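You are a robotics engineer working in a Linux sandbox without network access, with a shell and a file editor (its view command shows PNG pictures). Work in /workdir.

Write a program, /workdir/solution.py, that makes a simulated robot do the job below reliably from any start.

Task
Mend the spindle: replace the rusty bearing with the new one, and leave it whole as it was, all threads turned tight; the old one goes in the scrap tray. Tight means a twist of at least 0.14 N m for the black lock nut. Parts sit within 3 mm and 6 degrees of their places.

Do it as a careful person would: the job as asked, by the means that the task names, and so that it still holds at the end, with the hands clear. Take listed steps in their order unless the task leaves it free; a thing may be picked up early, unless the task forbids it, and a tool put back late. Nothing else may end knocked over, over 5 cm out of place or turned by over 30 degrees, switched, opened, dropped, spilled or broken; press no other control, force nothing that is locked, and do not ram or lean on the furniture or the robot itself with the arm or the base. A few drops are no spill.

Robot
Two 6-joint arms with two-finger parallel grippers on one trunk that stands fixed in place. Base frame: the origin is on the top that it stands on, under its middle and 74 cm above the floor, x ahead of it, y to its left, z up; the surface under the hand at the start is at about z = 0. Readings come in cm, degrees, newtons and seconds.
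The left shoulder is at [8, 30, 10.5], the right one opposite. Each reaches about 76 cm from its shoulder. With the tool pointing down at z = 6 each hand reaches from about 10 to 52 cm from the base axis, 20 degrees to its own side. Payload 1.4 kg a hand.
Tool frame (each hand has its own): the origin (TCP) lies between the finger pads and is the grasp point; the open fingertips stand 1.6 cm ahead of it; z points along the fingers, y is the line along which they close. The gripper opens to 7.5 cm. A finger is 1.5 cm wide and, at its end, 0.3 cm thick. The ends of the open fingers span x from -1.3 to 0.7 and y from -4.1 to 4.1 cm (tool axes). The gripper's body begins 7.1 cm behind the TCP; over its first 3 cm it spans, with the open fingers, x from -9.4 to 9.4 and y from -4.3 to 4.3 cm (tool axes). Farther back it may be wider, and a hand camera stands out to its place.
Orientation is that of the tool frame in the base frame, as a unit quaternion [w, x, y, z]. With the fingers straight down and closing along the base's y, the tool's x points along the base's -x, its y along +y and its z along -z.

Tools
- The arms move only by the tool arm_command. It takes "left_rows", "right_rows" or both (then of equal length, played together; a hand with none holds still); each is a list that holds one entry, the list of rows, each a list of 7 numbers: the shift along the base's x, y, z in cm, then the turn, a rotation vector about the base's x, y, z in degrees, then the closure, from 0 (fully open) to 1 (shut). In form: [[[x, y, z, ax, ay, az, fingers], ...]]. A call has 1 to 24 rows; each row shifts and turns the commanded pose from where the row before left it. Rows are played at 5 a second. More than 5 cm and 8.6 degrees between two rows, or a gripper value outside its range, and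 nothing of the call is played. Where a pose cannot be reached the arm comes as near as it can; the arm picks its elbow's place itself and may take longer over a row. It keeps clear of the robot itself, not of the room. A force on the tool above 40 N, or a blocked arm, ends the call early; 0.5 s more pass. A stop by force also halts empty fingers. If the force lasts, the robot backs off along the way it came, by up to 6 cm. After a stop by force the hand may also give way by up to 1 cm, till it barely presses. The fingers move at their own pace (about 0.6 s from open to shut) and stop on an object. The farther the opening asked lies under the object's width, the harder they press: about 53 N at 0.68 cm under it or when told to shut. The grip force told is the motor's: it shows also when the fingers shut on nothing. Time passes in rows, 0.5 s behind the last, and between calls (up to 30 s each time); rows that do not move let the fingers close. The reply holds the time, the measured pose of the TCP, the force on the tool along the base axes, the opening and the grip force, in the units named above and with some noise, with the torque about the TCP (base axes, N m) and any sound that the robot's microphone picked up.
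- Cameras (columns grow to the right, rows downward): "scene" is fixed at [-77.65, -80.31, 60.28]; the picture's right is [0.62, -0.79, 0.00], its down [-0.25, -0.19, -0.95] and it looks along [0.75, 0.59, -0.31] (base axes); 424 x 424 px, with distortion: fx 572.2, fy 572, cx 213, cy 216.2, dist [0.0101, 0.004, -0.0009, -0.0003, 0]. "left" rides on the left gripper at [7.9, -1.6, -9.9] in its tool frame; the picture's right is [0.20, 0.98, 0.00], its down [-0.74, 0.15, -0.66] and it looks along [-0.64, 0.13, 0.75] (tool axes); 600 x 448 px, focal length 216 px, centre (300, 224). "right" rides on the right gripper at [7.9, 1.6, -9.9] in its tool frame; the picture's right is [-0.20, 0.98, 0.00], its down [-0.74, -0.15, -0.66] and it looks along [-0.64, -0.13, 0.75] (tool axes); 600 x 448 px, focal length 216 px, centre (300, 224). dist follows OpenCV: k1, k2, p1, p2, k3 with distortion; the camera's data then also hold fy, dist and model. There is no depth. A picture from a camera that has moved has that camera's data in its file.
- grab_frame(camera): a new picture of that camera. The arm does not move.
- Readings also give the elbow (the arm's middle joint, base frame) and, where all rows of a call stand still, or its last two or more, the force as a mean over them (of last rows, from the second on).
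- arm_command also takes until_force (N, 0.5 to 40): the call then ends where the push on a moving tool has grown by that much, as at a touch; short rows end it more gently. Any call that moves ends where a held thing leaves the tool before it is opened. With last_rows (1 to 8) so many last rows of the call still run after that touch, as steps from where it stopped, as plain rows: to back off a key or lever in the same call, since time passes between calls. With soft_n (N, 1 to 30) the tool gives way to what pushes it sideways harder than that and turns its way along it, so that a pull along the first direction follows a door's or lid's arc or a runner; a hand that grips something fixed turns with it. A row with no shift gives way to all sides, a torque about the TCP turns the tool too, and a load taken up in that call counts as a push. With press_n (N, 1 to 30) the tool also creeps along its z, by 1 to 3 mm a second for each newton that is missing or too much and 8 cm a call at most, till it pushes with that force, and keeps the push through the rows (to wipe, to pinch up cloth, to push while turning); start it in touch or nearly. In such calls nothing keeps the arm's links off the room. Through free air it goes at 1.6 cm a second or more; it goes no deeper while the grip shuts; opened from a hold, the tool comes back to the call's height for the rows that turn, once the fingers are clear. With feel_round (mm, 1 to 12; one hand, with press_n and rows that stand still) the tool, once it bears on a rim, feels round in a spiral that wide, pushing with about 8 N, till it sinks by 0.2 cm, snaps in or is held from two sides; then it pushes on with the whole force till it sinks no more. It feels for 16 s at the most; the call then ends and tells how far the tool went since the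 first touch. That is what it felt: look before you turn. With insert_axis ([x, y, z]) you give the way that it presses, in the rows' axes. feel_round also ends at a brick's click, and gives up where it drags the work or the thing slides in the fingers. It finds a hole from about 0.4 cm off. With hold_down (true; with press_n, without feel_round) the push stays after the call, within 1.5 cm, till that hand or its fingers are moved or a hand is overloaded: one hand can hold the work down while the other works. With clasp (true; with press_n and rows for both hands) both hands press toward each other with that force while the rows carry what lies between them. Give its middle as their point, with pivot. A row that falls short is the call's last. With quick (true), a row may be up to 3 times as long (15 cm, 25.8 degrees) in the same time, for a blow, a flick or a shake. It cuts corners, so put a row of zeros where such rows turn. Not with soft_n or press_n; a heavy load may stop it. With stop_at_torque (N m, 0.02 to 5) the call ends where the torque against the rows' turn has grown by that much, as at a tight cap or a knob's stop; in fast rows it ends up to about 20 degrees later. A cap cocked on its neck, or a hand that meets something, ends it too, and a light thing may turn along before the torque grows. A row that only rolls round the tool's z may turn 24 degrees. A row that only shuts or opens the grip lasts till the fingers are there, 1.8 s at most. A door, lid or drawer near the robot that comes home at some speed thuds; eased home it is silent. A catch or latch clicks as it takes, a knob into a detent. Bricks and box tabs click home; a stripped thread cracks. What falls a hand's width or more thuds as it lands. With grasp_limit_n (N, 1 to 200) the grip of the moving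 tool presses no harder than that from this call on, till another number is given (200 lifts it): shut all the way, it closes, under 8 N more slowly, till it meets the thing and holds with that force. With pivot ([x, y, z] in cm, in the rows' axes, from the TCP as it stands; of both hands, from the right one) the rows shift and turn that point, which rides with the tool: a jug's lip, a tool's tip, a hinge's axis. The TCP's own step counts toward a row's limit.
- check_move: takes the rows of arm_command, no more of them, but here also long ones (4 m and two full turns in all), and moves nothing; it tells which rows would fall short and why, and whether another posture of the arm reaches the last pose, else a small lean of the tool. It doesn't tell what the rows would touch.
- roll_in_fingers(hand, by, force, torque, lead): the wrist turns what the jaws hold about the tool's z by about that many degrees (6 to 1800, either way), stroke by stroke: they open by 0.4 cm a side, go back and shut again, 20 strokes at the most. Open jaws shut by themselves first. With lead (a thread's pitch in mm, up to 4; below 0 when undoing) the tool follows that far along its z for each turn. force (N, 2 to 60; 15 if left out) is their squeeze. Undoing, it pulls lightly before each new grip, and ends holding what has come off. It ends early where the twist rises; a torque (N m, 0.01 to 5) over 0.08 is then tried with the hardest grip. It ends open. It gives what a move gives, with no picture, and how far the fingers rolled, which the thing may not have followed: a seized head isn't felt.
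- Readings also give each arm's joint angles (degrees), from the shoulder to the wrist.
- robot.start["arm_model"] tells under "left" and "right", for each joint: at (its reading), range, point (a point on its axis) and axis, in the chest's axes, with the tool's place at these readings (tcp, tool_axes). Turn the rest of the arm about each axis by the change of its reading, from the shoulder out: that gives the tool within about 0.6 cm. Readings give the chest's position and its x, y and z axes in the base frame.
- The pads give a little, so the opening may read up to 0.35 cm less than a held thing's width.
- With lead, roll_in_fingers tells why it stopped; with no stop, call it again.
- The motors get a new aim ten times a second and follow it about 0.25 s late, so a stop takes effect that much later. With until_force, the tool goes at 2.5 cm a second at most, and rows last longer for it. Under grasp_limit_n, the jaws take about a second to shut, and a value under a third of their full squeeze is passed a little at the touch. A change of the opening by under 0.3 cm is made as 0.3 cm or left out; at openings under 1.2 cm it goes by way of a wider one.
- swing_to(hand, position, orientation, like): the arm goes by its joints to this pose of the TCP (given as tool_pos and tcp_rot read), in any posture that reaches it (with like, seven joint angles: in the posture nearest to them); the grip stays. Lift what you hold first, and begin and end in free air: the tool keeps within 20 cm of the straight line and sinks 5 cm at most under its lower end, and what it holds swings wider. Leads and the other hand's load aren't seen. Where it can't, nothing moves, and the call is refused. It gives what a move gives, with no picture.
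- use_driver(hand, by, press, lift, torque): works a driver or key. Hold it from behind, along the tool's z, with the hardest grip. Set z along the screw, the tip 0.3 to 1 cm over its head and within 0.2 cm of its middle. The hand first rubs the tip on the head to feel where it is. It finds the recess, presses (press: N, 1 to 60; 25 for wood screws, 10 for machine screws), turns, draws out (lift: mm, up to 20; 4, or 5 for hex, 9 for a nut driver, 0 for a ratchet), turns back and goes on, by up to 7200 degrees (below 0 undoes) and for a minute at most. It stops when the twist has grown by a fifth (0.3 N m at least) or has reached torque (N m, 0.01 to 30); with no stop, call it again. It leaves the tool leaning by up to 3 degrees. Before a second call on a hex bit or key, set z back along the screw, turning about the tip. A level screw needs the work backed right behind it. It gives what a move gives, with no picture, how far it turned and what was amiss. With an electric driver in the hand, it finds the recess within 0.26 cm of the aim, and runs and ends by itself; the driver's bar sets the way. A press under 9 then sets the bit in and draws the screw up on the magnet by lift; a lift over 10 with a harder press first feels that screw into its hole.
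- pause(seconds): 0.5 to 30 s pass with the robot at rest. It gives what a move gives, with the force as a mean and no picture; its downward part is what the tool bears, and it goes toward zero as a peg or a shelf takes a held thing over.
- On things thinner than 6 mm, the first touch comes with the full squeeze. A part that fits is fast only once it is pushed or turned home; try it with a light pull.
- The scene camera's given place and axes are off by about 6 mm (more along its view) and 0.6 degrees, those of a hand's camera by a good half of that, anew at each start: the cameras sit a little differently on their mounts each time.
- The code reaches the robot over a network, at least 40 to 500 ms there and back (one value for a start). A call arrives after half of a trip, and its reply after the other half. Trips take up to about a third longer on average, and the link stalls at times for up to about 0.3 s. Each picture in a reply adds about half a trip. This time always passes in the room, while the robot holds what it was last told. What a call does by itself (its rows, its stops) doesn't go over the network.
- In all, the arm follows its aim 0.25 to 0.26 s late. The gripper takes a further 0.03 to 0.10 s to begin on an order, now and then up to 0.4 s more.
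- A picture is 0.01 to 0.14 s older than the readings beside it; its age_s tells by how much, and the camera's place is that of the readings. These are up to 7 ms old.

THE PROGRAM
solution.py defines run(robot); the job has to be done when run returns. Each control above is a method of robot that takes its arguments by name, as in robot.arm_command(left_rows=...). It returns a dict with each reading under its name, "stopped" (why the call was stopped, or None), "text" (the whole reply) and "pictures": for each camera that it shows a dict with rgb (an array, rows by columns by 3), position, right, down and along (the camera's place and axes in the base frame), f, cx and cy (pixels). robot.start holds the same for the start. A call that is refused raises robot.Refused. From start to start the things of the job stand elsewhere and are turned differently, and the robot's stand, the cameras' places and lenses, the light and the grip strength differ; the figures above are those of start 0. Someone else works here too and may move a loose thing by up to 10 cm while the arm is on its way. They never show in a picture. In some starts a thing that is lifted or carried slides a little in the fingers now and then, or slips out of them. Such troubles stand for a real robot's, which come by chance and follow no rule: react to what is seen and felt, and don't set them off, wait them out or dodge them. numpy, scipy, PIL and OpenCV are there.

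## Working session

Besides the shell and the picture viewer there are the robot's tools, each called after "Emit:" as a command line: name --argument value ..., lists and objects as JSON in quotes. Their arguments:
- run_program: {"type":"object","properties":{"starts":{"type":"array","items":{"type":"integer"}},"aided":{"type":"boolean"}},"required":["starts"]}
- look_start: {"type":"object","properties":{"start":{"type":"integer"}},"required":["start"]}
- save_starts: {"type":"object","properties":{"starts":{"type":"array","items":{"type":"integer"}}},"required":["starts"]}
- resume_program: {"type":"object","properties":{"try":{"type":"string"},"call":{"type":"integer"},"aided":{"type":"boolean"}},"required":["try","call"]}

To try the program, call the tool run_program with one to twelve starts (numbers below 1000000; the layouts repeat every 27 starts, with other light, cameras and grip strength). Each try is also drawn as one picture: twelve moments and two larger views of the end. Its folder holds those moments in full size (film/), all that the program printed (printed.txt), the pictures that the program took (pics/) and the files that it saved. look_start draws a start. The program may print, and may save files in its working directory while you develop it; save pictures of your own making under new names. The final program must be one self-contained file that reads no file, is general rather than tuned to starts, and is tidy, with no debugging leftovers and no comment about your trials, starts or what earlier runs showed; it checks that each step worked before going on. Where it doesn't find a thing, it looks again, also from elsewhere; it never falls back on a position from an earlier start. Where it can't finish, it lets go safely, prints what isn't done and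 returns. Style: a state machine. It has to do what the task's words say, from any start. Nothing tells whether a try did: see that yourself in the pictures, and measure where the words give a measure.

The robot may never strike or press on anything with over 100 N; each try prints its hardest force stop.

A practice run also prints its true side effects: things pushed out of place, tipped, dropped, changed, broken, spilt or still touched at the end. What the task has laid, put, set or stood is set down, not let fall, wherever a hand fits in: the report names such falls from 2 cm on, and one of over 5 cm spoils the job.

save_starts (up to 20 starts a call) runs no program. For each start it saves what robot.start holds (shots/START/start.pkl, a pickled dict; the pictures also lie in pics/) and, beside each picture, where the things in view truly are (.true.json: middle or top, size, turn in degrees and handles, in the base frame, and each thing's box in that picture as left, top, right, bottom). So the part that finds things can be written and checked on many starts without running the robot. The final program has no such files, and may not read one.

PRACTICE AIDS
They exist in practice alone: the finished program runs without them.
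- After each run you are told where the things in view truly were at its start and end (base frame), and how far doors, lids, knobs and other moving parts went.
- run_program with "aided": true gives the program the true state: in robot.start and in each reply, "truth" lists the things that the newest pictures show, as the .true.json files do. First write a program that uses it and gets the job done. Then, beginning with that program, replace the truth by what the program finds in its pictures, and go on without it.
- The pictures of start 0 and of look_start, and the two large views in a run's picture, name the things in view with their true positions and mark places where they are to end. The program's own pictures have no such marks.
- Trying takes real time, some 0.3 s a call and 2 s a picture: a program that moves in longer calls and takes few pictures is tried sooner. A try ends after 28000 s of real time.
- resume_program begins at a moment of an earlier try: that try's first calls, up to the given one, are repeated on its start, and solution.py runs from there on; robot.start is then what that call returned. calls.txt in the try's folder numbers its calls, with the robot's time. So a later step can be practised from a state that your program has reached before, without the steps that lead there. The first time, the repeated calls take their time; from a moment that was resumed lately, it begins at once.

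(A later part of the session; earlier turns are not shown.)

```bash
cd /workdir; ls; ls src dev; wc -l src/*; cat mk.sh
```

```text
__pycache__
dev
log.pkl
mk.sh
pics
runs
shots
solution.py
src
src_015
src_017
src_020
src_021
src_035
src_old
start0
tab.py
dev:
base.py
cal1.pkl
cal8.pkl
dry.py
e1.py
e2.py
e3.py
e4.py
e5.py
e6.py
e7.py
e8.py
e9.py
ed.py
f1.py
f2.py
f3.py
fit0.py
g.pkl
g1.py
h.py
init.pkl
j1.py
j2.py
k1.py
lg.py
load.py
m1.py
m2.py
mont.py
mounts.pkl
o1.py
p1.py
q1.py
q10.py
q11.py
q12.py
q13.py
q14.py
q2.py
q3.py
q4.py
q5.py
q6.py
q7.py
q8.py
q9.py
r1.py
t2.py
t_fall.py
t_fall2.py
v.sh
v1.py
v2.py
vis.py
vw.py
x1.py
x2.py
xp.py

src:
a_geometry.py
b_shapes.py
c_vision.py
d_arm.py
e_bench.py
f_job.py
  133 src/a_geometry.py
  158 src/b_shapes.py
  281 src/c_vision.py
  370 src/d_arm.py
   60 src/e_bench.py
  654 src/f_job.py
 1656 total
#!/bin/bash
cat src/*.py "$@" > solution.py; python3 -m py_compile solution.py
```

```bash
cd /workdir; cat src/a_geometry.py src/b_shapes.py src/c_vision.py
```

```text
"""Mend the spindle: strip it, scrap the rusty bearing, fit the new one and build it up again.

Lengths are in cm and angles in degrees. The arms' readings are not exact, so each hand camera is
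located against the spindle, which calibrates that arm; parts are found by fitting their edges.
"""
from collections import Counter, namedtuple
from contextlib import suppress
from functools import cached_property
from itertools import cycle, product

import cv2
import numpy as np
from scipy.spatial import ConvexHull
from scipy.spatial.transform import Rotation

UP = np.array([0., 0., 1.])


# ---------------------------------------------------------------------------------- geometry

def turn(vector):
    """Rotation matrix of a rotation vector in degrees."""
    return cv2.Rodrigues(np.radians(np.asarray(vector, float)))[0]


def turn_vector(matrix):
    return np.degrees(Rotation.from_matrix(matrix).as_rotvec())


def unit(v):
    return v / (np.linalg.norm(v, axis=-1, keepdims=True) + 1e-12)


def bearing_of(v):
    return np.degrees(np.arctan2(v[1], v[0]))


def span(a, b):
    """The distance between two points, seen from above."""
    return np.hypot(a[..., 0] - b[..., 0], a[..., 1] - b[..., 1])


def at_height(point, z):
    return np.array([point[0], point[1], z], float)


def lattice(*axes):
    return np.stack(np.meshgrid(*axes, indexing="ij"), -1).reshape(-1, len(axes)).astype(float)


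def within(reach, step):
    return step * np.arange(-int(reach / step), int(reach / step) + 1)


def pointing_down(yaw, pitch):
    """Tool axes with the fingers down, leaning by pitch toward the direction yaw."""
    return turn([0, 0, yaw]) @ turn([0, -pitch, 0]) @ np.diag([-1., 1., -1.])


class Pose:
    """A frame: its origin p and its axes, the columns of R."""

    def __init__(self, p=(0, 0, 0), R=None):
        self.p = np.array(p, float)
        self.R = np.eye(3) if R is None else R

    def __matmul__(self, other):
        return Pose(self.apply(other.p), self.R @ other.R)

    def apply(self, points):
        return np.asarray(points, float) @ self.R.T + self.p

    def inverse(self):
        return Pose(-self.R.T @ self.p, self.R.T)

    def shifted(self, shift):
        return Pose(self.p + shift, self.R)

    def plus(self, step):
        """Shifted by step[:3] and turned about its own origin by step[3:], in the outer axes."""
        return Pose(self.p + step[:3], turn(step[3:]) @ self.R)

    def minus(self, other):
        return np.r_[self.p - other.p, turn_vector(self.R @ other.R.T)]


def jacobian(function, x, step=1e-3):
    base = function(x)
    return np.array([(function(x + step * e) - base) / step for e in np.eye(len(x))]).T


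class Chain:
    """Forward and inverse kinematics of one arm."""

    def __init__(self, start, hand):
        model = start["arm_model"][hand]
        chest = Pose(start["chest position"], np.array(start["chest axes"], float).T)
        used = np.linalg.norm(model["axis"], axis=1) > 0.5
        self.home = np.array(model["at"], float)[used]
        self.limits = np.array(model["range"], float)[used]
        self.points = chest.apply(np.array(model["point"])[used])
        self.axes = unit(np.array(model["axis"])[used]) @ chest.R.T
        axes = Rotation.from_matrix(np.array(model["tool_axes"]).T).as_matrix()
        self.tool = chest @ Pose(model["tcp"], axes)
        self.base = self.points[0] * [1, 1, 0]

    def links(self, q):
        """The tool's pose, and a point on and the axis of each joint."""
        R, t, points, axes = np.eye(3), np.zeros(3), [], []
        for axis, point, angle in zip(self.axes, self.points, q - self.home):
            points.append(R @ point + t)
            axes.append(R @ axis)
            step = turn(axis * angle)
            t, R = t + R @ (point - step @ point), R @ step
        return Pose(t, R) @ self.tool, np.array(points), np.array(axes)

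    def forward(self, q):
        return self.links(q)[0]

    def inverse(self, goal, q):
        """Joint angles for a pose, searched from q, or None."""
        for _ in range(50):
            pose, points, axes = self.links(q)
            error = goal.minus(pose) * [1, 1, 1, .3, .3, .3]
            if np.linalg.norm(error) < 1e-3:
                return q
            J = np.vstack([np.radians(np.cross(axes, pose.p - points).T), .3 * axes.T])
            step = J.T @ np.linalg.solve(J @ J.T + 1e-4 * np.eye(6), error)
            q = q + step * min(1, 20 / np.abs(step).max())
        return None

    def margin(self, q):
        return np.minimum(q - self.limits[:, 0], self.limits[:, 1] - q).min()


# ------------------------------------------------------------------------------------ shapes

# seat: the height of its underside on the spindle. band: the radii between which its top face has its colour.
# gap: how far above its underside the fingertips hold it.
Part = namedtuple("Part", "name radius height seat bore colour band gap")
RUSTY = Part("rusty bearing", 2.35, 1.4, 7.2, 1.02, "black", (1.42, 1.98), .5)
NEW = Part("new bearing", 2.35, 1.4, 7.2, 1.02, "blue", (1.42, 1.98), .45)
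SLEEVE = Part("spacer sleeve", 1.5, 1.4, 8.6, 1.04, "grey", (1.1, 1.45), .25)
RED = Part("red bearing", 2.1, 1.2, 10.0, 1.02, "red", (1.42, 1.73), .15)
FLINGER = Part("flinger ring", 2.5, 0.9, 11.2, 1.04, "black", (1.1, 2.45), .1)
PULLEY = Part("toothed pulley", 2.3, 1.6, 12.1, 1.04, "grey", (1.1, 2.25), .55)
COLLAR = Part("thrust collar", 1.6, 0.8, 13.7, 1.04, "brass", (1.1, 1.55), .15)
NUT = Part("lock nut", 1.88, 1.2, 14.6, 0.84, "black", (0.9, 1.8), .15)
MENDED = [NEW, SLEEVE, RED, FLINGER, PULLEY, COLLAR, NUT]
COLOURS = dict(bench=(78, 110, 100), blue=(29, 70, 140), red=(115, 32, 28), brass=(130, 115, 68),
               black=(32, 34, 37), grey=(98, 110, 118))
SHAFT_STEP, SHAFT_TOP = 14.4, 16.0
THREAD_PITCH, THREAD_LENGTH = .15, .9
PLATE = np.array([5.2, 6.24, 1.07])              # half length, half width and height
TRAY, TRAY_FLOOR = np.array([5.5, 7., 3.]), .4

# Corners of one finger in the tool frame, y counted outward from its pad.
FINGER = dict(far_tip=(-.64, -.04, 1.41), tip=(.52, 0, 1.56), outer_tip=(.54, .26, 1.61), knee=(.54, .74, -1.13),
              shoulder=(.54, 2.32, -4.91), far_root=(-4.95, .2, -3.23))


def slab(p, d, low, high):
    """Where the lines p + t d lie between low and high."""
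    d = np.where(np.abs(d) < 1e-9, 1e-9, d)
    a, b = (low - p) / d, (high - p) / d
    return np.minimum(a, b), np.maximum(a, b)


def circle_edge(x, y, z, radius, count):
    a = np.linspace(0, 2 * np.pi, count, endpoint=False)
    return (np.c_[x + radius * np.cos(a), y + radius * np.sin(a), 0 * a + z],
            np.c_[-np.sin(a), np.cos(a), 0 * a])


def line_edge(a, b, count, inset=0.1):
    a, b = np.array(a, float), np.array(b, float)
    return a + np.linspace(inset, 1 - inset, count)[:, None] * (b - a), np.tile(unit(b - a), (count, 1))


def joined(edges):
    return np.vstack([e[0] for e in edges]), np.vstack([e[1] for e in edges])


class Solid:
    """Upright cylinders (x, y, radius, foot, top), perhaps on a plate, with circles on top faces."""

    def __init__(self, cylinders, plate=None, circles=()):
        self.cylinders, self.plate, self.circles = cylinders, plate, circles

    def edges(self, eye):
        """Points on the edges that can be seen from eye, and the edges' directions."""
        edges = [circle_edge(0, 0, z, radius, int(12 + 16 * radius)) for radius, z in self.circles]
        for x, y, radius, foot, top in self.cylinders:
            edges += [circle_edge(x, y, z, radius, int(6 + 20 * radius)) for z in (foot, top)]
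            toward = np.arctan2(eye[1] - y, eye[0] - x)
            aside = np.arccos(min(1, radius / np.hypot(eye[0] - x, eye[1] - y)))
            for a in (toward - aside, toward + aside):
                u, v = x + radius * np.cos(a), y + radius * np.sin(a)
                edges.append(line_edge([u, v, foot], [u, v, top], int(1 + 2.5 * (top - foot)), 0.2))
        if self.plate is not None:
            corners = self.plate * np.array([[1, 1, 1], [-1, 1, 1], [-1, -1, 1], [1, -1, 1]])
            for a, b in zip(corners, np.roll(corners, 1, 0)):
                edges += [line_edge(a, b, 30, .04), line_edge(a * [1, 1, 0], b * [1, 1, 0], 30, .04),
                          line_edge(a, a * [1, 1, 0], 3, .25)]
        points, directions = joined(edges)
        seen = ~self.blocks(points, eye)
        return points[seen], directions[seen]

    def blocks(self, points, eye, skin=0.03):
        """Which of the sight lines from eye to the points pass through the solid."""
        d, blocked = eye - points, np.zeros(len(points), bool)
        for x, y, radius, foot, top in self.cylinders:
            low, high = slab(points[:, 2], d[:, 2], foot + skin, top - skin)
            q = points[:, :2] - [x, y]
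            a, b = (d[:, :2] ** 2).sum(1) + 1e-9, (q * d[:, :2]).sum(1)
            square = b * b - a * ((q ** 2).sum(1) - (radius - skin) ** 2)
            root = np.sqrt(np.maximum(square, 0))
            blocked |= (square > 0) & (np.maximum(low, (-b - root) / a).clip(0)
                                       < np.minimum(high, (root - b) / a).clip(None, 1))
        if self.plate is not None:
            low, high = slab(points, d, self.plate * [-1, -1, 0] + skin, self.plate - skin)
            blocked |= low.max(1).clip(0) < high.min(1).clip(None, 1)
        return blocked


def spindle_solid(stack, rise=0):
    """The spindle with some parts on it, the last of them by rise above its seat."""
    cylinders = [(0, 0, 3.4, PLATE[2], 4.23), (0, 0, 2.5, 4.87, 5.76), (0, 0, 1.3, 5.76, 7.2)]
    cylinders += [(x, y, .45, PLATE[2], 1.47) for x in (-4.26, 4.26) for y in (-5.26, 5.26)]
    level = cylinders[2][4]
    for part in stack:
        foot = part.seat + (rise if part is stack[-1] else 0)
        level = foot + part.height
        cylinders.append((0, 0, part.radius, foot, level))
    if level < SHAFT_STEP:
        cylinders.append((0, 0, 1.0, level, SHAFT_STEP))
    if level > 15:
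        return Solid(cylinders, PLATE, [(stack[-1].bore, level + .01)])
    return Solid(cylinders + [(0, 0, 0.8, max(level, SHAFT_STEP), SHAFT_TOP)], PLATE)


def spindle_probes():
    """Points well inside the spindle, and points a little outside it."""
    inside = np.vstack([lattice(*np.outer(PLATE[:2] - 1, [-1, 0, 1]), [1]), lattice([0], [0], range(3, 15))])
    rim = lattice(*np.outer(PLATE[:2] + 1.3, [-1, -.5, 0, .5, 1]), [.5])
    rim = rim[(np.abs(rim[:, :2]) > PLATE[:2]).any(1)]
    return inside, np.vstack([rim] + [circle_edge(0, 0, z, 4.5, 8)[0] for z in (9, 12)])


def part_solid(part):
    """A part about its own middle."""
    half = part.height / 2
    seal = [(radius, half) for radius in part.band] if part.band[0] > part.bore + .2 else []
    return Solid([(0, 0, part.radius - .02, .03 - half, half - .03)], circles=[(part.bore, half - .02)] + seal)


class Fingers:
    """The two fingers at some opening, and the gripper's body, in the tool frame."""

    OUTLINE = [("far_tip", "far_root", 14), ("far_tip", "tip", 3), ("tip", "outer_tip", 2),
               ("outer_tip", "knee", 7), ("knee", "shoulder", 14)]
    HULLS = [ConvexHull([(x, y, z) for x, y, z in points] + [(x, 0, z) for x, y, z in points]).equations
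             for points in ([(-.6, .3, 1.55), (.8, .4, 1.65), (.8, .85, -1.2), (-3.1, .85, -1.2)],
                            [(.8, .85, -1.2), (-3.1, .85, -1.2), (.9, 2.6, -5.), (2.6, 4., -7.), (-8., 4., -7.)])]
    BODY_Z = -6.3

    def __init__(self, width):
        self.half = width / 2

    def skin(self):
        """Points all over the fingers, the body and the wrist."""
        body = lattice(np.linspace(-9.4, 9.4, 13), np.linspace(-4.3, 4.3, 7), [-7.1])
        wrist = [circle_edge(0, 0, z, 5, 16)[0] for z in (-11, -14, -17, -20)]
        return np.vstack([self.edges()[0], body] + wrist)

    def edges(self, eye=None):
        place = lambda name, side: np.add(FINGER[name], [0, self.half, 0]) * [1, side, 1]
        return joined([line_edge(place(a, side), place(b, side), count, max(.12, .8 / count))
                       for side in (1, -1) for a, b, count in self.OUTLINE])

    def blocks(self, points, eye):
        at_body = eye + (points - eye) * ((self.BODY_Z - eye[2]) / np.maximum(points[:, 2:] - eye[2], 1e-3))
        blocked = at_body[:, 0] < 3.2
        for side in (1, -1):
            p, e = (v * [1, side, 1] - [0, self.half, 0] for v in (points, eye))
            for planes in self.HULLS:
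                start, slope = p @ planes[:, :3].T + planes[:, 3], (e - p) @ planes[:, :3].T
                t = -start / np.where(np.abs(slope) < 1e-9, 1e-9, slope)
                enter = np.where(slope < 0, t, 0).max(1).clip(0)
                blocked |= enter < np.where(slope >= 0, t, 1).min(1).clip(None, 1)
        return blocked


# ------------------------------------------------------------------------------------ vision

class Picture:
    """A camera's picture with what the fits need of it. Points are given in the camera's frame."""

    def __init__(self, data):
        self.f, self.centre = data["f"], np.array([data["cx"], data["cy"]], float)
        rgb = np.ascontiguousarray(data["rgb"])
        if data.get("dist") is not None:
            lens = np.array([[self.f, 0, data["cx"]], [0, data.get("fy", self.f), data["cy"]], [0, 0, 1.]])
            ideal = np.array([[self.f, 0, data["cx"]], [0, self.f, data["cy"]], [0, 0, 1.]])
            rgb = cv2.undistort(rgb, lens, np.array(data["dist"], float), None, ideal)
        self.rgb = rgb.astype(np.float32)
        self.size = np.array(rgb.shape[1::-1])
        axes = np.array([data["right"], data["down"], data["along"]], float).T
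        self.told_pose = Pose(data["position"], Rotation.from_matrix(axes).as_matrix())
        smooth = cv2.GaussianBlur(self.rgb, (0, 0), 0.6)
        green = smooth[..., 1] - (smooth[..., 0] + smooth[..., 2]) / 2
        self.channels = np.dstack([0.58 * smooth, 1.5 * green]).astype(np.float32)
        self.bench = self.bench_likeness()

    def bench_likeness(self):
        """From 1 where the bench's green shows, lit or shaded, to 0 elsewhere."""
        smooth = cv2.GaussianBlur(self.rgb, (0, 0), 1.0) + 8
        chroma = np.log(smooth[..., 1:2] / smooth[..., [0, 2]])
        sample = chroma[::4, ::4].reshape(-1, 2)
        sample = sample[(sample[:, 0] > .18) & (sample[:, 1] > 0) & (sample[:, 1] < sample[:, 0] + .05)]
        if len(sample) < 100:
            return np.zeros(chroma.shape[:2], np.float32)
        green = np.median(sample, 0)
        distance = np.linalg.norm(chroma - green, axis=2) / np.linalg.norm(green)
        return np.clip((.75 - distance) / .5, 0, 1).astype(np.float32)

    def project(self, points):
        return self.f * points[..., :2] / np.maximum(points[..., 2:], 1e-3) + self.centre

    def rays(self, pixels):
        flat = (np.asarray(pixels, float) - self.centre) / self.f
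        return np.concatenate([flat, np.ones_like(flat[..., :1])], -1)

    def inside(self, pixels, border=3):
        return ((pixels > border) & (pixels < self.size - 1 - border)).all(-1)

    @staticmethod
    def sample(image, pixels):
        pixels = pixels.astype(np.float32)
        return cv2.remap(image, pixels[..., 0], pixels[..., 1], cv2.INTER_CUBIC, borderMode=cv2.BORDER_REPLICATE)

    def nearest_edges(self, pixels, normals, reach):
        """How far along each normal the likeliest colour edge lies, and how clear it is."""
        steps = np.arange(-max(2, 2.5 * reach) - .5, max(2, 2.5 * reach) + .51, .25)
        lines = pixels[:, None] + steps[None, :, None] * normals[:, None]
        along = (normals[:, ::-1] * [1, -1])[:, None]
        profile = sum(self.sample(self.channels, lines + k * along) for k in (-.8, 0, .8)) / 3
        slope, steps = np.linalg.norm(profile[:, 4:] - profile[:, :-4], axis=2), steps[2:-2]
        left, middle, right = slope[:, :-2], slope[:, 1:-1], slope[:, 2:]
        peaks = np.where((middle >= left) & (middle > right), middle, 0)
        best = np.arange(len(pixels)), (np.sqrt(peaks) * np.exp(-.5 * (steps[1:-1] / reach) ** 2)).argmax(1)
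        bend = np.minimum(left[best] - 2 * middle[best] + right[best], -1e-6)
        offset = steps[1:-1][best[1]] + .25 * np.clip(.5 * (left[best] - right[best]) / bend, -1, 1)
        return offset, np.where(peaks[best] > 3, np.minimum(peaks[best], 20) / 20, 0)

    def nearest_outline(self, pixels, normals, reach):
        """The same for the place where the bench begins, going outward along each normal."""
        steps = np.arange(-2 * reach - 3, 2 * reach + 3.1, .5)
        total = np.cumsum(self.sample(self.bench, pixels[:, None] + steps[None, :, None] * normals[:, None]), 1)
        rise, steps = (total[:, 12:] - 2 * total[:, 6:-6] + total[:, :-12]) / 6, steps[6:-6] + .25
        best = (rise * np.exp(-.25 * (steps / reach) ** 2)).argmax(1)
        return steps[best], np.clip(rise[np.arange(len(best)), best], 0, 1) ** 2


Fit = namedtuple("Fit", "x covariance support count")


def fit_edges(picture, solid, place, x, covariance, outline=(), edges=(), hidden=None, begin=None):
    """Adjusts x, of which the given value and covariance are the prior, till the solid matches the picture.

    place(x) is the solid's pose in the camera's frame; hidden(points) tells which points of that frame
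    are covered. The outline against the bench is matched first, then all edges, each within the
    listed reaches in pixels. The fit's support is the share of edge points that were found.
    """
    prior, firmness = np.array(x, float), np.linalg.inv(covariance)
    x = prior if begin is None else np.array(begin, float)
    support, count = 0., 0
    for is_outline, reach in [(True, r) for r in outline] + [(False, r) for r in edges]:
        pose = place(x)
        eye = pose.inverse().p
        points, directions = solid.edges(eye)
        across = unit(np.cross(directions, points - eye))
        usable = picture.inside(picture.project(pose.apply(points)))
        if hidden:
            usable &= ~hidden(pose.apply(points))
        if is_outline:
            plus, minus = (solid.blocks(eye + 4 * (points + side * across - eye), eye, 0) for side in (.15, -.15))
            across[plus] *= -1
            usable &= plus != minus
        points, directions, across = points[usable], directions[usable], across[usable]
        count = len(points)
        if count < 12:
            return Fit(prior, covariance, 0., count)
        pixels = picture.project(pose.apply(points))
        normals = unit(picture.project(pose.apply(points + .01 * directions)) - pixels)[:, ::-1] * [-1, 1]
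        outward = ((picture.project(pose.apply(points + .01 * across)) - pixels) * normals).sum(1)
        normals *= np.where(outward < 0, -1, 1)[:, None]
        offset, clarity = (picture.nearest_outline if is_outline else picture.nearest_edges)(pixels, normals, reach)
        targets = pixels + offset[:, None] * normals
        misses = lambda v: ((picture.project(place(v).apply(points)) - targets) * normals).sum(1)
        J, start, scale = jacobian(misses, x), misses(x), 0.4 * reach
        step = np.zeros(len(x))
        for _ in range(6):
            weight = clarity / (1 + ((start + J @ step) / scale) ** 2) / (2.5 * scale) ** 2
            total = J.T @ (J * weight[:, None]) + firmness
            step = -np.linalg.solve(total, J.T @ (weight * start) + firmness @ (x - prior))
        x = x + step
        support = np.mean((np.abs(start + J @ step) < (1.5 if is_outline else .6)) & (clarity > .1))
    return Fit(x, np.linalg.inv(total), support, count)


class View(Picture):
    """A hand camera's picture, with where the camera stood and what the hand hid of it."""

    def __init__(self, data, camera, mount, width, load=None):
        super().__init__(data)
        self.camera, self.mount, self.fingers, self.load = camera, mount, Fingers(width), load

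    def behind_fingers(self, points):
        return self.fingers.blocks(self.mount.apply(points), self.mount.p)

    def behind_hand(self, points):
        hidden = self.behind_fingers(points)
        if self.load:
            part, to_part = self.load.part, self.load.pose.inverse() @ self.mount
            wrapping = Solid([(0, 0, part.radius + .25, -part.height / 2 - .25, part.height / 2 + .25)])
            hidden |= wrapping.blocks(to_part.apply(points), to_part.p)
        return hidden

    @cached_property
    def uncovered(self):
        """1 at the pixels that the hand leaves free, else 0."""
        columns, rows = (np.arange(2, size, 4) for size in self.size)
        free = ~self.behind_hand(40 * self.rays(lattice(columns, rows))).reshape(len(columns), len(rows)).T
        free = cv2.erode(free.astype(np.uint8), np.ones((3, 3)))
        return cv2.resize(free, tuple(map(int, self.size)), interpolation=cv2.INTER_NEAREST)

    @cached_property
    def balanced(self):
        """The picture's colours as they would be in the usual light."""
        bench = self.rgb[self.bench > .9]
        return self.rgb * (COLOURS["bench"] / np.median(bench, 0) if len(bench) > 500 else 1)

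    @cached_property
    def red(self):
        """1 at the pixels that have the tray's colour, else 0."""
        return (self.balanced[..., 0] > 1.3 * self.balanced[..., 1:].max(2) + 10).astype(np.float32)

    @cached_property
    def grain(self):
        """The direction of the edge at each pixel, as a doubled angle's cosine and sine."""
        x, y = (cv2.Sobel(self.channels, cv2.CV_32F, *order, ksize=3) / 8 for order in ((1, 0), (0, 1)))
        xx, yy, xy = (cv2.GaussianBlur(v.sum(2), (0, 0), .7) for v in (x * x, y * y, x * y))
        return np.dstack([xx - yy, 2 * xy]) / (xx + yy + 9)[..., None]

    def evidence(self, points, likeness):
        """From 1 to -1: whether these points of the base frame look like something. 0 where they are unseen."""
        seen = np.pad((2 * likeness - 1) * self.uncovered, 1)
        pixels = np.clip(np.rint(self.project(self.camera.inverse().apply(points))) + 1, 0, self.size + 1).astype(int)
        return seen[pixels[..., 1], pixels[..., 0]]

    def likely_places(self, inside, likeness, outside, ground, cell, yaws=(0,), count=3):
        """Places (x, y, yaw) of a thing whose likeness shows at the points inside, with ground at those outside."""
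        steps = within(1.8 * self.camera.p[2], cell)
        places = lattice(steps, steps, [0]) + at_height(self.camera.p, 0)
        places = places[self.evidence(places + inside.mean(0), np.ones_like(likeness)) > 0]
        scores = np.array([sum(weight * self.evidence(places[:, None] + points @ turn(UP * yaw).T, image).mean(1)
                               for points, image, weight in ((inside, likeness, 1), (outside, ground, 1.5)))
                           for yaw in yaws])
        best_yaws, scores, found = np.array(yaws)[scores.argmax(0)], scores.max(0), []
        while len(found) < count and len(places) and scores.max() > .6:
            best = scores.argmax()
            found.append(np.r_[places[best, :2], best_yaws[best]])
            scores[span(places, places[best]) < 4 * cell] = 0
        return found

    def rate(self, solid, frame, centres, hidden):
        """How well the picture's edges run along a solid's, for each of some nearby places of it.

        frame is the pose, in the camera's frame, of the axes that the solid and its centres are given in.
        """
        centres = frame.apply(centres)
        middle = centres.mean(0)
        points, directions = (v @ frame.R.T for v in solid.edges(-frame.R.T @ middle))
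        shown = ~hidden(points + middle) & self.inside(self.project(points + middle))
        if shown.mean() < .3:
            return np.zeros(len(centres))
        points, directions = points[shown], directions[shown]
        x, y = unit(self.project(middle + points + .01 * directions) - self.project(middle + points)).T
        pixels = self.project(centres[:, None] + points).astype(np.float32)
        grain = cv2.remap(self.grain, pixels[..., 0], pixels[..., 1], cv2.INTER_LINEAR)
        return (grain * np.c_[y * y - x * x, -2 * x * y]).sum(2).mean(1)

    def has_colour(self, part, place):
        """Whether the top face of a part lying there would have the part's colour."""
        points = circle_edge(*place[:2], place[2] + part.height, np.mean(part.band), 36)[0]
        points = self.camera.inverse().apply(points)
        pixels = self.project(points[~self.behind_hand(points)])
        if self.inside(pixels).sum() < 6:
            return False
        seen = np.median(self.sample(self.balanced.astype(np.float32), pixels[self.inside(pixels)][None])[0], 0)
        ratios = {name: np.log((seen.clip(0) + 15) / np.add(colour, 15)) for name, colour in COLOURS.items()}
        misses = {name: np.hypot(np.linalg.norm(r - r.mean()), .3 * r.mean()) for name, r in ratios.items()}
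        return misses[part.colour] < min(misses.values()) + .12

    def match_part(self, part, place, reach, heights=within(.6, .3)):
        """Where a part lies flat near a place (the middle of its underside), or None."""
        solid, frame, middle = part_solid(part), self.camera.inverse(), UP * part.height / 2
        places = place + lattice(within(reach, .12), within(reach, .12), heights)
        scores = self.rate(solid, frame, places + middle, self.behind_hand)
        best = places[scores.argmax()]
        if scores.max() < .48:
            return None
        fit = fit_edges(self, solid, lambda x: frame @ Pose(x + middle), at_height(best, place[2]),
                        np.diag([1, 1, .3]) ** 2, (), (1.5, 1.2, 1, 1), self.behind_hand, best)
        return fit.x if fit.support > .36 and self.has_colour(part, fit.x) else None

    def search_part(self, part, taken):
        """Where a part lies anywhere in the picture, leaving out the places taken by others, or None."""
        face = circle_edge(0, 0, part.height, np.mean(part.band), 12)[0]
        around = circle_edge(0, 0, part.height / 2, part.radius + 1.3, 16)[0]
        ground = np.maximum(self.bench, self.red) if part is RUSTY else self.bench
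        for place in self.likely_places(face, 1 - ground, around, ground, .5, count=16):
            if all(span(place, other) > 2.5 for other in taken):
                found = self.match_part(part, at_height(place, 0), 1.2, np.arange(-.6, 1.3, .3))
                if found is not None:
                    return found
        return None

    def spindle_places(self):
        """Places (x, y, yaw) where the spindle may stand."""
        inside, outside = spindle_probes()
        return self.likely_places(inside, 1 - self.bench, outside, self.bench, 1., range(-90, 90, 15))

    def fit_spindle(self, solid, place, prior, rough):
        """Fits the spindle, whose pose in the camera's frame is place(x). A rough prior is tried at many points."""
        def best_fit(begins, outline, edges):
            fits = (fit_edges(self, solid, place, np.zeros(6), prior, outline, edges, self.behind_hand, begin)
                    for begin in begins)
            return max(fits, key=lambda fit: fit.support)

        if not rough:
            return best_fit([np.zeros(6)], (5, 3, 2), (1.5, 1.2, 1, 1))
        draw = np.random.default_rng(0).multivariate_normal
        guesses = draw(np.zeros(6), prior, 4000)
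        poses = [self.camera @ place(guess) for guess in guesses]
        inside, outside = (self.evidence([pose.apply(points) for pose in poses], self.bench).mean(1)
                           for points in spindle_probes())
        likeliest = guesses[np.argsort(inside - outside)[:5]]
        fit = best_fit([np.zeros(6), *likeliest], (16, 12, 12, 8, 6, 4, 3, 2), (1.5, 1.2))
        return best_fit([fit.x, *draw(fit.x, 200 * fit.covariance, 12)], (), (2, 1.5, 1.5, 1.2, 1, 1))

    def is_in_tray(self, place):
        """Whether the tray shows all round the rusty bearing, were it to lie at a place."""
        ring = circle_edge(*place[:2], TRAY_FLOOR + RUSTY.height / 2, RUSTY.radius + 1.1, 40)[0]
        evidence = self.evidence(ring, self.red)
        return evidence.sum() > max(5, .45 * np.abs(evidence).sum())

    def find_tray(self):
        """The pose of the red tray, if it stands near, or None."""
        inside = lattice(*np.outer(TRAY[:2] - 1, np.linspace(-1, 1, 5)), [2])
        outside = lattice(*np.outer(TRAY[:2] + 2.5, np.linspace(-1, 1, 5)), [1.5])
        outside = outside[(np.abs(outside[:, :2]) > TRAY[:2]).any(1)]
        pose_of = lambda x: Pose([x[0], x[1], x[3]], turn(UP * x[2]))
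        best, found = .72, None
        for place in self.likely_places(inside, self.red, outside, self.bench, 1., range(-90, 90, 15)):
            fit = fit_edges(self, Solid([], TRAY), lambda x: self.camera.inverse() @ pose_of(x), np.r_[place, 0],
                            np.diag([2, 2, 12, .6]) ** 2, (16, 12, 8, 6, 4, 4), (), self.behind_hand)
            red = self.evidence(pose_of(fit.x).apply(inside), self.red).mean() > .62
            if fit.support > best and red and abs(fit.x[3]) < 1.8 and span(fit.x, self.camera.p) < 30:
                best, found = fit.support, pose_of(fit.x)
        return found
```

```bash
cd /workdir; cat src/d_arm.py src/e_bench.py
```

```text
# -------------------------------------------------------------------------------------- arms

class Trouble(Exception):
    """A step did not go as planned."""


class Calibration:
    """Kalman filter over the spindle's place (x, y, yaw) and each arm's joint errors.

    Each arm has six lasting errors and six passing ones (play and sag) that fade as the joints move.
    """

    LASTING = np.array([1.6, 1.0, 1.2, 2.2, 1.7, 2.2])
    PASSING = np.array([.2, .15, .2, .25, .25, .25])

    def __init__(self):
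        self.restart(np.zeros(3))

    def restart(self, place):
        """Forgets everything but a guess of the spindle's place."""
        self.x = np.r_[place, np.zeros(24)]
        self.P = np.diag(np.r_[3., 3., 10., np.tile(np.r_[self.LASTING, self.PASSING], 2)] ** 2)

    @staticmethod
    def first(hand):
        return 3 if hand == "left" else 15

    def joint_errors(self, hand, x=None):
        first = self.first(hand)
        return (self.x if x is None else x)[first:first + 12].reshape(2, 6).sum(0)

    def spindle(self, x=None):
        x = self.x if x is None else x
        return Pose([x[0], x[1], 0], turn([0, 0, x[2]]))

    def joints_moved(self, hand, change):
        index = self.first(hand) + 6 + np.arange(6)
        kept = np.exp(-np.abs(change) / np.array([1., 8., 8., 8., 1., 1.]) - .02)
        self.x[index] *= kept
        self.P[index] *= kept[:, None]
        self.P[:, index] *= kept
        self.P[index, index] += (1 - kept ** 2) * self.PASSING ** 2

    def spread(self, J):
        """The covariance of a camera's pose that changes with the state as J tells."""
        return J @ self.P @ J.T + np.diag([.02] * 3 + [.05] * 3) ** 2

    def absorb(self, observed, prior, fit):
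        """Takes over a fit of the pose observed(x) that began from zero with the covariance prior."""
        inverse, x = np.linalg.inv, self.x
        firmness, pull = inverse(fit.covariance) - inverse(prior), inverse(fit.covariance) @ fit.x
        for _ in range(3):
            J = jacobian(observed, x)
            before = self.spread(J)
            after, gain = inverse(inverse(before) + firmness), self.P @ J.T @ inverse(before)
            x = self.x + gain @ after @ (pull - firmness @ (observed(x) + J @ (self.x - x)))
        self.x, self.P = x, self.P - gain @ (before - after) @ gain.T
        self.P = (self.P + self.P.T) / 2


class Load(namedtuple("Load", "part pose")):
    """A part in the fingers, with the pose of its middle in the tool frame."""

    @property
    def pitch(self):
        """The tool's lean at which the part is level."""
        return np.degrees(np.arctan2(-self.pose.R[0, 2], -self.pose.R[2, 2]))


class Arm:
    """One arm with its gripper and camera. Poses are true ones, as far as the calibration knows."""

    OPEN = 7.5
    TRAIL = np.array([.25, .52, .55, .63, .48, .43])     # how far the joints trail their commands
    HIGH = 19.3                                          # the height at which a held part clears the shaft
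    NEAR = (17., 21.)                                    # the reaches between which the arm swings round

    def __init__(self, robot, hand, calibration):
        self.robot, self.hand, self.calibration = robot, hand, calibration
        self.chain = Chain(robot.start, hand)
        self.side = np.sign(self.chain.base[1])
        self.q = self.chain.home.copy()
        self.take_readings(robot.start)
        self.command, self.opening, self.load = self.q.copy(), self.width, None
        self.mount = self.chain.tool.inverse() @ Picture(robot.start["pictures"][hand]).told_pose
        self.mount_known = False
        self.calibrate_mount(Picture(robot.start["pictures"][hand]))

    # where it is

    def take_readings(self, reply):
        w, x, y, z = reply[self.hand + "_tcp_rot"]
        read = Pose(reply[self.hand + "_tool_pos"], Rotation.from_quat([x, y, z, w]).as_matrix())
        joints = np.delete(np.array(reply[self.hand + "_joint angles"], float), 2)
        q = self.chain.inverse(read, joints)
        q = joints if q is None else q
        self.calibration.joints_moved(self.hand, q - self.q)
        self.q, self.torque = q, reply[self.hand + "_ft_torque"][2]
        self.width, self.squeeze = reply[self.hand + "_gripper_width"], reply[self.hand + "_finger_force"]

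    def pose_at(self, q, x=None):
        return self.chain.forward(q + self.calibration.joint_errors(self.hand, x))

    @property
    def pose(self):
        return self.pose_at(self.q)

    @property
    def load_place(self):
        """Where the middle of the held part's underside is."""
        return (self.pose @ self.load.pose).apply(-UP * self.load.part.height / 2)

    def bearing(self, point):
        return bearing_of(point - self.chain.base)

    def reach(self, point):
        return span(point, self.chain.base)

    def swivel(self):
        """How far the tool is turned about the vertical from facing away from the arm's base."""
        pose = self.pose
        return (bearing_of(pose.R[:, 1]) - 90 - self.bearing(pose.p) + 180) % 360 - 180

    # poses

    def point(self, reach, bearing, z):
        return self.chain.base + turn(UP * bearing) @ [reach, 0, z]

    def facing(self, point, pitch, swivel=0):
        """The tool at a point, leaning away from the arm's base, or swivelled from there."""
        return Pose(point, pointing_down(self.bearing(point) + swivel, pitch))

    def gripping(self, place, gap, pitch, swivel=0):
        """The tool round a ring that lies at a place, with the fingertips by gap above it."""
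        R = self.facing(place, pitch, swivel).R
        lowest = min((R @ FINGER[corner])[2] for corner in ("outer_tip", "far_tip"))
        return Pose(place - at_height(R @ [.01 * pitch - .15, 0, 1.45], lowest - gap), R)

    def placing(self, place, swivel=0):
        """The tool such that the held part lies level at a place."""
        R = self.facing(place, self.load.pitch, swivel).R
        return Pose(place + UP * self.load.part.height / 2 - R @ self.load.pose.p, R)

    def joints_for(self, pose, near=None):
        """The joint readings at which the tool truly has this pose, or None."""
        errors = self.calibration.joint_errors(self.hand)
        if near is None:
            near = self.chain.home * [1, 0, 0, 0, 0, 0] + [0, 0, 100, 60, 90, 0]
            near[0] += (self.bearing(pose.p) - self.bearing(self.chain.tool.p)) * self.chain.axes[0][2]
        q = self.chain.inverse(pose, near + errors)
        return None if q is None else q - errors

    def joints_toward(self, pose, q):
        """The same, but where the wrist cannot bend far enough, the tool leans outward instead."""
        across, most = turn(UP * self.bearing(pose.p))[:, 1], self.chain.limits[3, 1] - 1
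        for _ in range(8):
            q = self.joints_for(pose, q)
            if q is None or q[3] < most:
                break
            pose = pose.plus(np.r_[0, 0, 0, (most - .2 - q[3]) * across])
        if q is None or self.chain.margin(q) < -4:
            raise Trouble("a pose is out of the %s arm's reach" % self.hand)
        return q

    def route(self, stops):
        """Joint waypoints through some poses: straight in height and reach, round about the arm's base."""
        sector = lambda bearing: Pose(self.chain.base, turn(UP * bearing))
        waypoints, q, last = [], self.q, self.pose
        for goal in stops:
            a, b = self.bearing(last.p), self.bearing(goal.p)
            start = sector(a).inverse() @ last
            step = (sector(b).inverse() @ goal).minus(start)
            count = max(np.linalg.norm(step[:3]) / 1.5, np.linalg.norm(step[3:]) / 10, abs(b - a) / 6)
            for share in np.linspace(0, 1, int(count) + 2)[1:]:
                q = self.joints_toward(sector(a + share * (b - a)) @ start.plus(share * step), q)
                waypoints.append(q)
            last = goal
        return waypoints

    def stops_to(self, goal):
        """The way to a pose above everything on the bench: up, in, round, out and down."""
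        def raised(pose, farthest=np.inf):
            reach = np.clip(self.reach(pose.p), self.NEAR[0], farthest)
            return Pose(self.point(reach, self.bearing(pose.p), max(pose.p[2], self.HIGH)), pose.R)

        start = self.pose
        if span(start.p, goal.p) < 3 and min(start.p[2], goal.p[2]) > 3.5:
            return [goal]
        ends = [[pose.shifted(UP * np.clip(self.HIGH - pose.p[2], 0, 3)), raised(pose)] for pose in (start, goal)]
        swings = abs(self.bearing(start.p) - self.bearing(goal.p)) > 15
        middle = [raised(pose, self.NEAR[1]) for pose in (start, goal) if swings]
        return ends[0] + middle + ends[1][::-1] + [goal]

    def can_reach(self, goal, spare):
        """Whether the tool can come down to a pose, with so much to spare, and not meet the robot itself."""
        q = self.joints_for(goal)
        if q is None or self.chain.margin(q) < 2 or q[2] < 25:
            return False
        beyond = goal.shifted(-.5 * UP - spare * unit(at_height(goal.p - self.chain.base, 0)))
        try:
            path = self.route(self.stops_to(goal.shifted(3 * UP)) + [beyond])
        except Trouble:
            return False
        rows = self.rows([path[int(i)] for i in np.linspace(0, len(path) - 1, 20)], split=False)
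        return "fall short" not in self.robot.check_move(**{self.hand + "_rows": [rows]})["text"]

    # moves

    def rows(self, path, split=True, longest=1):
        """The rows that take the commanded pose through the joint commands of a path."""
        poses, rows = [self.chain.forward(q) for q in [self.command] + list(path)], []
        for a, b in zip(poses, poses[1:]):
            step = b.minus(a)
            count = 1 + split * int(max(np.linalg.norm(step[:3]) / 4.9, np.linalg.norm(step[3:]) / 8.5) / longest)
            rows += [[*map(float, step / count), float(np.clip(1 - self.opening / self.OPEN, 0, 1))]] * count
        return rows

    def play(self, path, rest=1, **options):
        """Sends the joint commands of a path. Tells whether all of it was played."""
        path = list(path) or [self.command]
        rows = self.rows(path + path[-1:] * rest, longest=3 if options.get("quick") else 1)
        for first in range(0, len(rows), 24):
            reply = self.robot.arm_command(**{self.hand + "_rows": [rows[first:first + 24]]}, **options)
            self.take_readings(reply)
            if reply["stopped"] or "out of reach" in reply["text"]:
                self.command = self.abreast(path) if "row's line" in reply["text"] else self.q.copy()
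                return False
        self.command = path[-1]
        return True

    def abreast(self, path):
        """The command on a nearly straight path that is as far along it as the tool has got."""
        commands = np.array([self.command] + path)
        points = np.array([self.chain.forward(q).p for q in commands])
        ahead = np.maximum.accumulate((points - self.chain.forward(self.q).p) @ (points[-1] - points[0]))
        return np.array([np.interp(0, ahead, joint) for joint in commands.T])

    def leading(self, waypoints):
        """The commands under which the joints, with their friction, pass through the waypoints."""
        commands, last, lead = [], self.q, np.clip(self.command - self.q, -2 * self.TRAIL, 2 * self.TRAIL)
        for q in waypoints:
            way = np.where(np.abs(q - last) > .07, np.sign(q - last), 0)
            usual = (way * lead < .6 * self.TRAIL) | (np.abs(q - self.q) > 6)
            lead = np.where((way != 0) & usual, way * self.TRAIL * .9, lead)
            commands.append(np.clip(q + lead, self.chain.limits[:, 0] + .1, self.chain.limits[:, 1] - .1))
            last = np.where(way != 0, q, last)
        return commands

    def paced(self, commands, pace):
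        """The same way in rows of about pace cm, shorter at both ends."""
        commands = np.array([self.command] + commands)
        poses = [self.chain.forward(q) for q in commands]
        steps = np.array([b.minus(a) for a, b in zip(poses, poses[1:])])
        lengths = np.maximum(np.linalg.norm(steps[:, :3], axis=1) / pace, np.linalg.norm(steps[:, 3:], axis=1) / 7.5)
        marks = np.r_[0, np.cumsum(lengths + 1e-6)]
        ramp = np.minimum(*(np.arange(1, int(marks[-1]) + 4)[::way] / 3 for way in (1, -1))).clip(None, 1)
        times = np.cumsum(ramp) * marks[-1] / ramp.sum()
        return list(np.array([np.interp(times, marks, joint) for joint in commands.T]).T)

    def slide(self, *stops, pace=2., **options):
        """Moves through some poses. Tells whether it got to the last one."""
        return self.play(self.paced(self.leading(self.route(stops)), pace), **options)

    def travel(self, goal):
        if not self.slide(*self.stops_to(goal), pace=3.2):
            raise Trouble("the %s arm was stopped on its way" % self.hand)
        self.command = self.q + np.clip(self.command - self.q, -1.7 * self.TRAIL, 1.7 * self.TRAIL)

    def settle(self, goal, aside=.1, upward=.15, tries=4):
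        """Nudges the joints till the tool stands at a pose, within so much aside and upward."""
        for _ in range(tries):
            if span(goal.p, self.pose.p) < aside and abs(goal.p[2] - self.pose.p[2]) < upward:
                break
            self.play(self.leading(self.route([goal])))

    def twist(self, point, swivel, climb=0., step=22., **options):
        """Turns the upright tool about a point to a swivel. The fingers first take their new opening."""
        start = self.swivel()
        shares = np.linspace(0, 1, int(abs(swivel - start) / step) + 2)[1:]
        waypoints, q = [], self.q
        for share in shares:
            q = self.joints_toward(self.facing(point + UP * share * climb, 0, start + share * (swivel - start)), q)
            waypoints.append(q)
        return self.play([self.command] + self.leading(waypoints), quick=True, **options)

    # fingers

    def set_opening(self, width):
        """Opens or shuts the fingers, and gives them more time if they are late."""
        self.opening = min(width, self.OPEN)
        self.play([], rest=2)
        if abs(self.width - self.opening) > .4 and self.squeeze < 30:
            self.play([], rest=2)

    def spans(self, part):
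        """Whether the fingers rest on something as wide as this part."""
        return -.62 < self.width - 2 * part.radius < .05

    def grip(self, part, place):
        """Shuts the fingers firmly on a part that lies at a place."""
        self.set_opening(2 * part.radius - 1.1)
        if not self.spans(part):
            self.set_opening(2 * part.radius + 1.4)
            raise Trouble("the fingers missed the " + part.name)
        pose = self.pose
        level = Pose(place + UP * part.height / 2, turn(UP * (bearing_of(pose.R[:, 1]) - 90)))
        held = pose.inverse() @ level
        self.load = Load(part, Pose(held.p * [1, 0, 1], held.R))

    def release(self, width):
        """Takes the push off and opens the fingers."""
        self.play([self.q + np.clip(self.command - self.q, -.7 * self.TRAIL, .7 * self.TRAIL)], rest=0)
        self.load = None
        self.set_opening(width)

    # camera

    def look(self):
        data = self.robot.grab_frame(camera=self.hand)["pictures"][self.hand]
        if not self.mount_known and not self.load:
            self.calibrate_mount(Picture(data))
        return View(data, self.pose @ self.mount, self.mount, self.width, self.load)

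    def calibrate_mount(self, picture):
        """Finds how the camera truly sits on the gripper from the fingers' outline."""
        for begin in sorted(lattice(*[within(1.7, .4)] * 3, [0], [0], [0]), key=np.linalg.norm):
            fit = fit_edges(picture, Fingers(self.width), lambda x: self.mount.plus(x).inverse(), np.zeros(6),
                            np.eye(6) * .35 ** 2, edges=(6, 4, 3, 2, 1.5, 1, 1), begin=begin)
            if fit.support > .8:
                self.mount, self.mount_known = self.mount.plus(fit.x), True
                return

    def locate_spindle(self, view, solid):
        """Fits the spindle in the newest view and updates the calibration. Gives the support, or 0 for no match."""
        calibration = self.calibration
        seen_from = lambda x: calibration.spindle(x).inverse() @ self.pose_at(self.q, x) @ self.mount
        expected = seen_from(calibration.x)
        observed = lambda x: seen_from(x).minus(expected)
        prior = calibration.spread(jacobian(observed, calibration.x))
        rough = np.linalg.eigvalsh(prior[3:, 3:]).max() > 1
        prior *= 4 if rough else 1
        fit = view.fit_spindle(solid, lambda step: expected.plus(step).inverse(), prior, rough)
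        if fit.count < 200 or fit.support < (.48 if rough else .33):
            return 0
        calibration.absorb(observed, prior, fit)
        view.camera = self.pose @ self.mount
        return fit.support

    def locate_load(self, view):
        """Finds how the held part now sits in the fingers. Tells whether it was seen."""
        part, solid = self.load.part, part_solid(self.load.part)
        frame = self.mount.inverse() @ self.load.pose
        shifts, best, begin = lattice(within(1.2, .08), [-.08, 0, .08], within(.9, .08)), 0, None
        for tilt in within(36, 4):
            R = turn([0, tilt, 0])
            scores = view.rate(solid, frame @ Pose(R=R), shifts @ R, view.behind_fingers)
            scores -= .04 * np.linalg.norm(shifts, axis=1) + .002 * abs(tilt)
            if scores.max() > best:
                best, begin = scores.max(), np.r_[shifts[scores.argmax()], tilt]
        if best < .3:
            return False
        moved = lambda x: Pose(x[:3], turn([0, x[3], 0]))
        fit = fit_edges(view, solid, lambda x: frame @ moved(x), np.zeros(4), np.diag([.3, .08, .2, 4]) ** 2,
                        (), (2, 1.5, 1.2, 1, 1), view.behind_fingers, begin)
        if fit.support < .35:
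            return False
        self.load = view.load = Load(part, self.load.pose @ moved(fit.x))
        return True


# ------------------------------------------------------------------------------------- bench

class Bench:
    """What is known of the bench: where it is bare, and where the tray and the loose parts lie."""

    CELL = .5

    def __init__(self, calibration):
        xs, ys = np.arange(-15, 60, self.CELL), np.arange(-70, 70, self.CELL)
        self.calibration, self.cells = calibration, lattice(xs, ys, [0]).reshape(len(xs), len(ys), 3)
        self.bare = np.zeros(self.cells.shape[:2], bool)
        self.places, self.tray = {}, None

    def note(self, view):
        near = span(self.cells, view.camera.p) < 1.7 * view.camera.p[2]
        self.bare |= near & (view.evidence(self.cells, view.bench) > 0)

    def is_bare(self, view, place):
        """Whether a fresh view still shows nothing round a place."""
        around = span(self.cells, place) < 4
        self.bare[around] &= view.evidence(self.cells[around], view.bench) > -.2
        return self.bare[around].mean() > .97

    def spots(self, arm, pitch):
        """Places where this arm could lay its part down with the tool at some lean, the best first."""
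        bare = cv2.medianBlur((self.bare | (arm.reach(self.cells) < 17)).astype(np.uint8), 3)
        allowed = np.ones(bare.shape, bool)
        for part, place in self.places.items():
            bare[span(self.cells, place) < part.radius + 3] = 1
            allowed &= span(self.cells, place) > part.radius + arm.load.part.radius + 3
        room = cv2.distanceTransform(bare, cv2.DIST_L2, 5) * self.CELL
        spindle, reach = self.calibration.spindle().p, arm.reach(self.cells)
        allowed &= (room > 4.5) & (reach > 17) & (reach < 36) & (span(self.cells, spindle) > 14)
        spots, room, reach = self.cells[allowed], room[allowed], reach[allowed]
        bearings = bearing_of((spots - arm.chain.base).T)
        room -= .15 * (25 - pitch)                   # the less the tool leans, the farther its body stands out
        cost = (.15 * np.abs(bearings - arm.bearing(spindle)) + 1.2 * np.abs(reach - 25) + 8 * (24 - reach).clip(0)
                + 4 * (11 - room).clip(0) + 10 * (7 - room).clip(0))
        chosen = []
        for spot in spots[np.argsort(cost)][:3000]:
            if all(span(spot, other) > 2.5 for other in chosen):
                chosen.append(spot)
        return chosen[:12]

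    def clearance(self, pose, width, spared=None):
        """How far, sideways, a gripper at this pose keeps from all known things but the spared part."""
        spindle = self.calibration.spindle()
        blocks = [(spindle, PLATE[:2], 0, 1.5), (spindle, 0, 3.4, 4.3), (spindle, 0, 2.5, SHAFT_TOP + .7)]
        blocks += [(Pose(place), 0, part.radius, part.height) for part, place in self.places.items() if part != spared]
        if self.tray:
            blocks += [(self.tray @ Pose(TRAY * way), TRAY[:2] * (1 - np.abs(way[:2])), .3, TRAY[2])
                       for way in ([1, 0, 0], [-1, 0, 0], [0, 1, 0], [0, -1, 0])]
        skin, gaps = pose.apply(Fingers(width).skin()), [np.inf]
        for frame, half, radius, top in blocks:
            points = frame.inverse().apply(skin)
            outside = (np.abs(points[points[:, 2] < top + .3, :2]) - half).clip(0)
            gaps += list(np.linalg.norm(outside, axis=1) - radius)
        return min(gaps)
```

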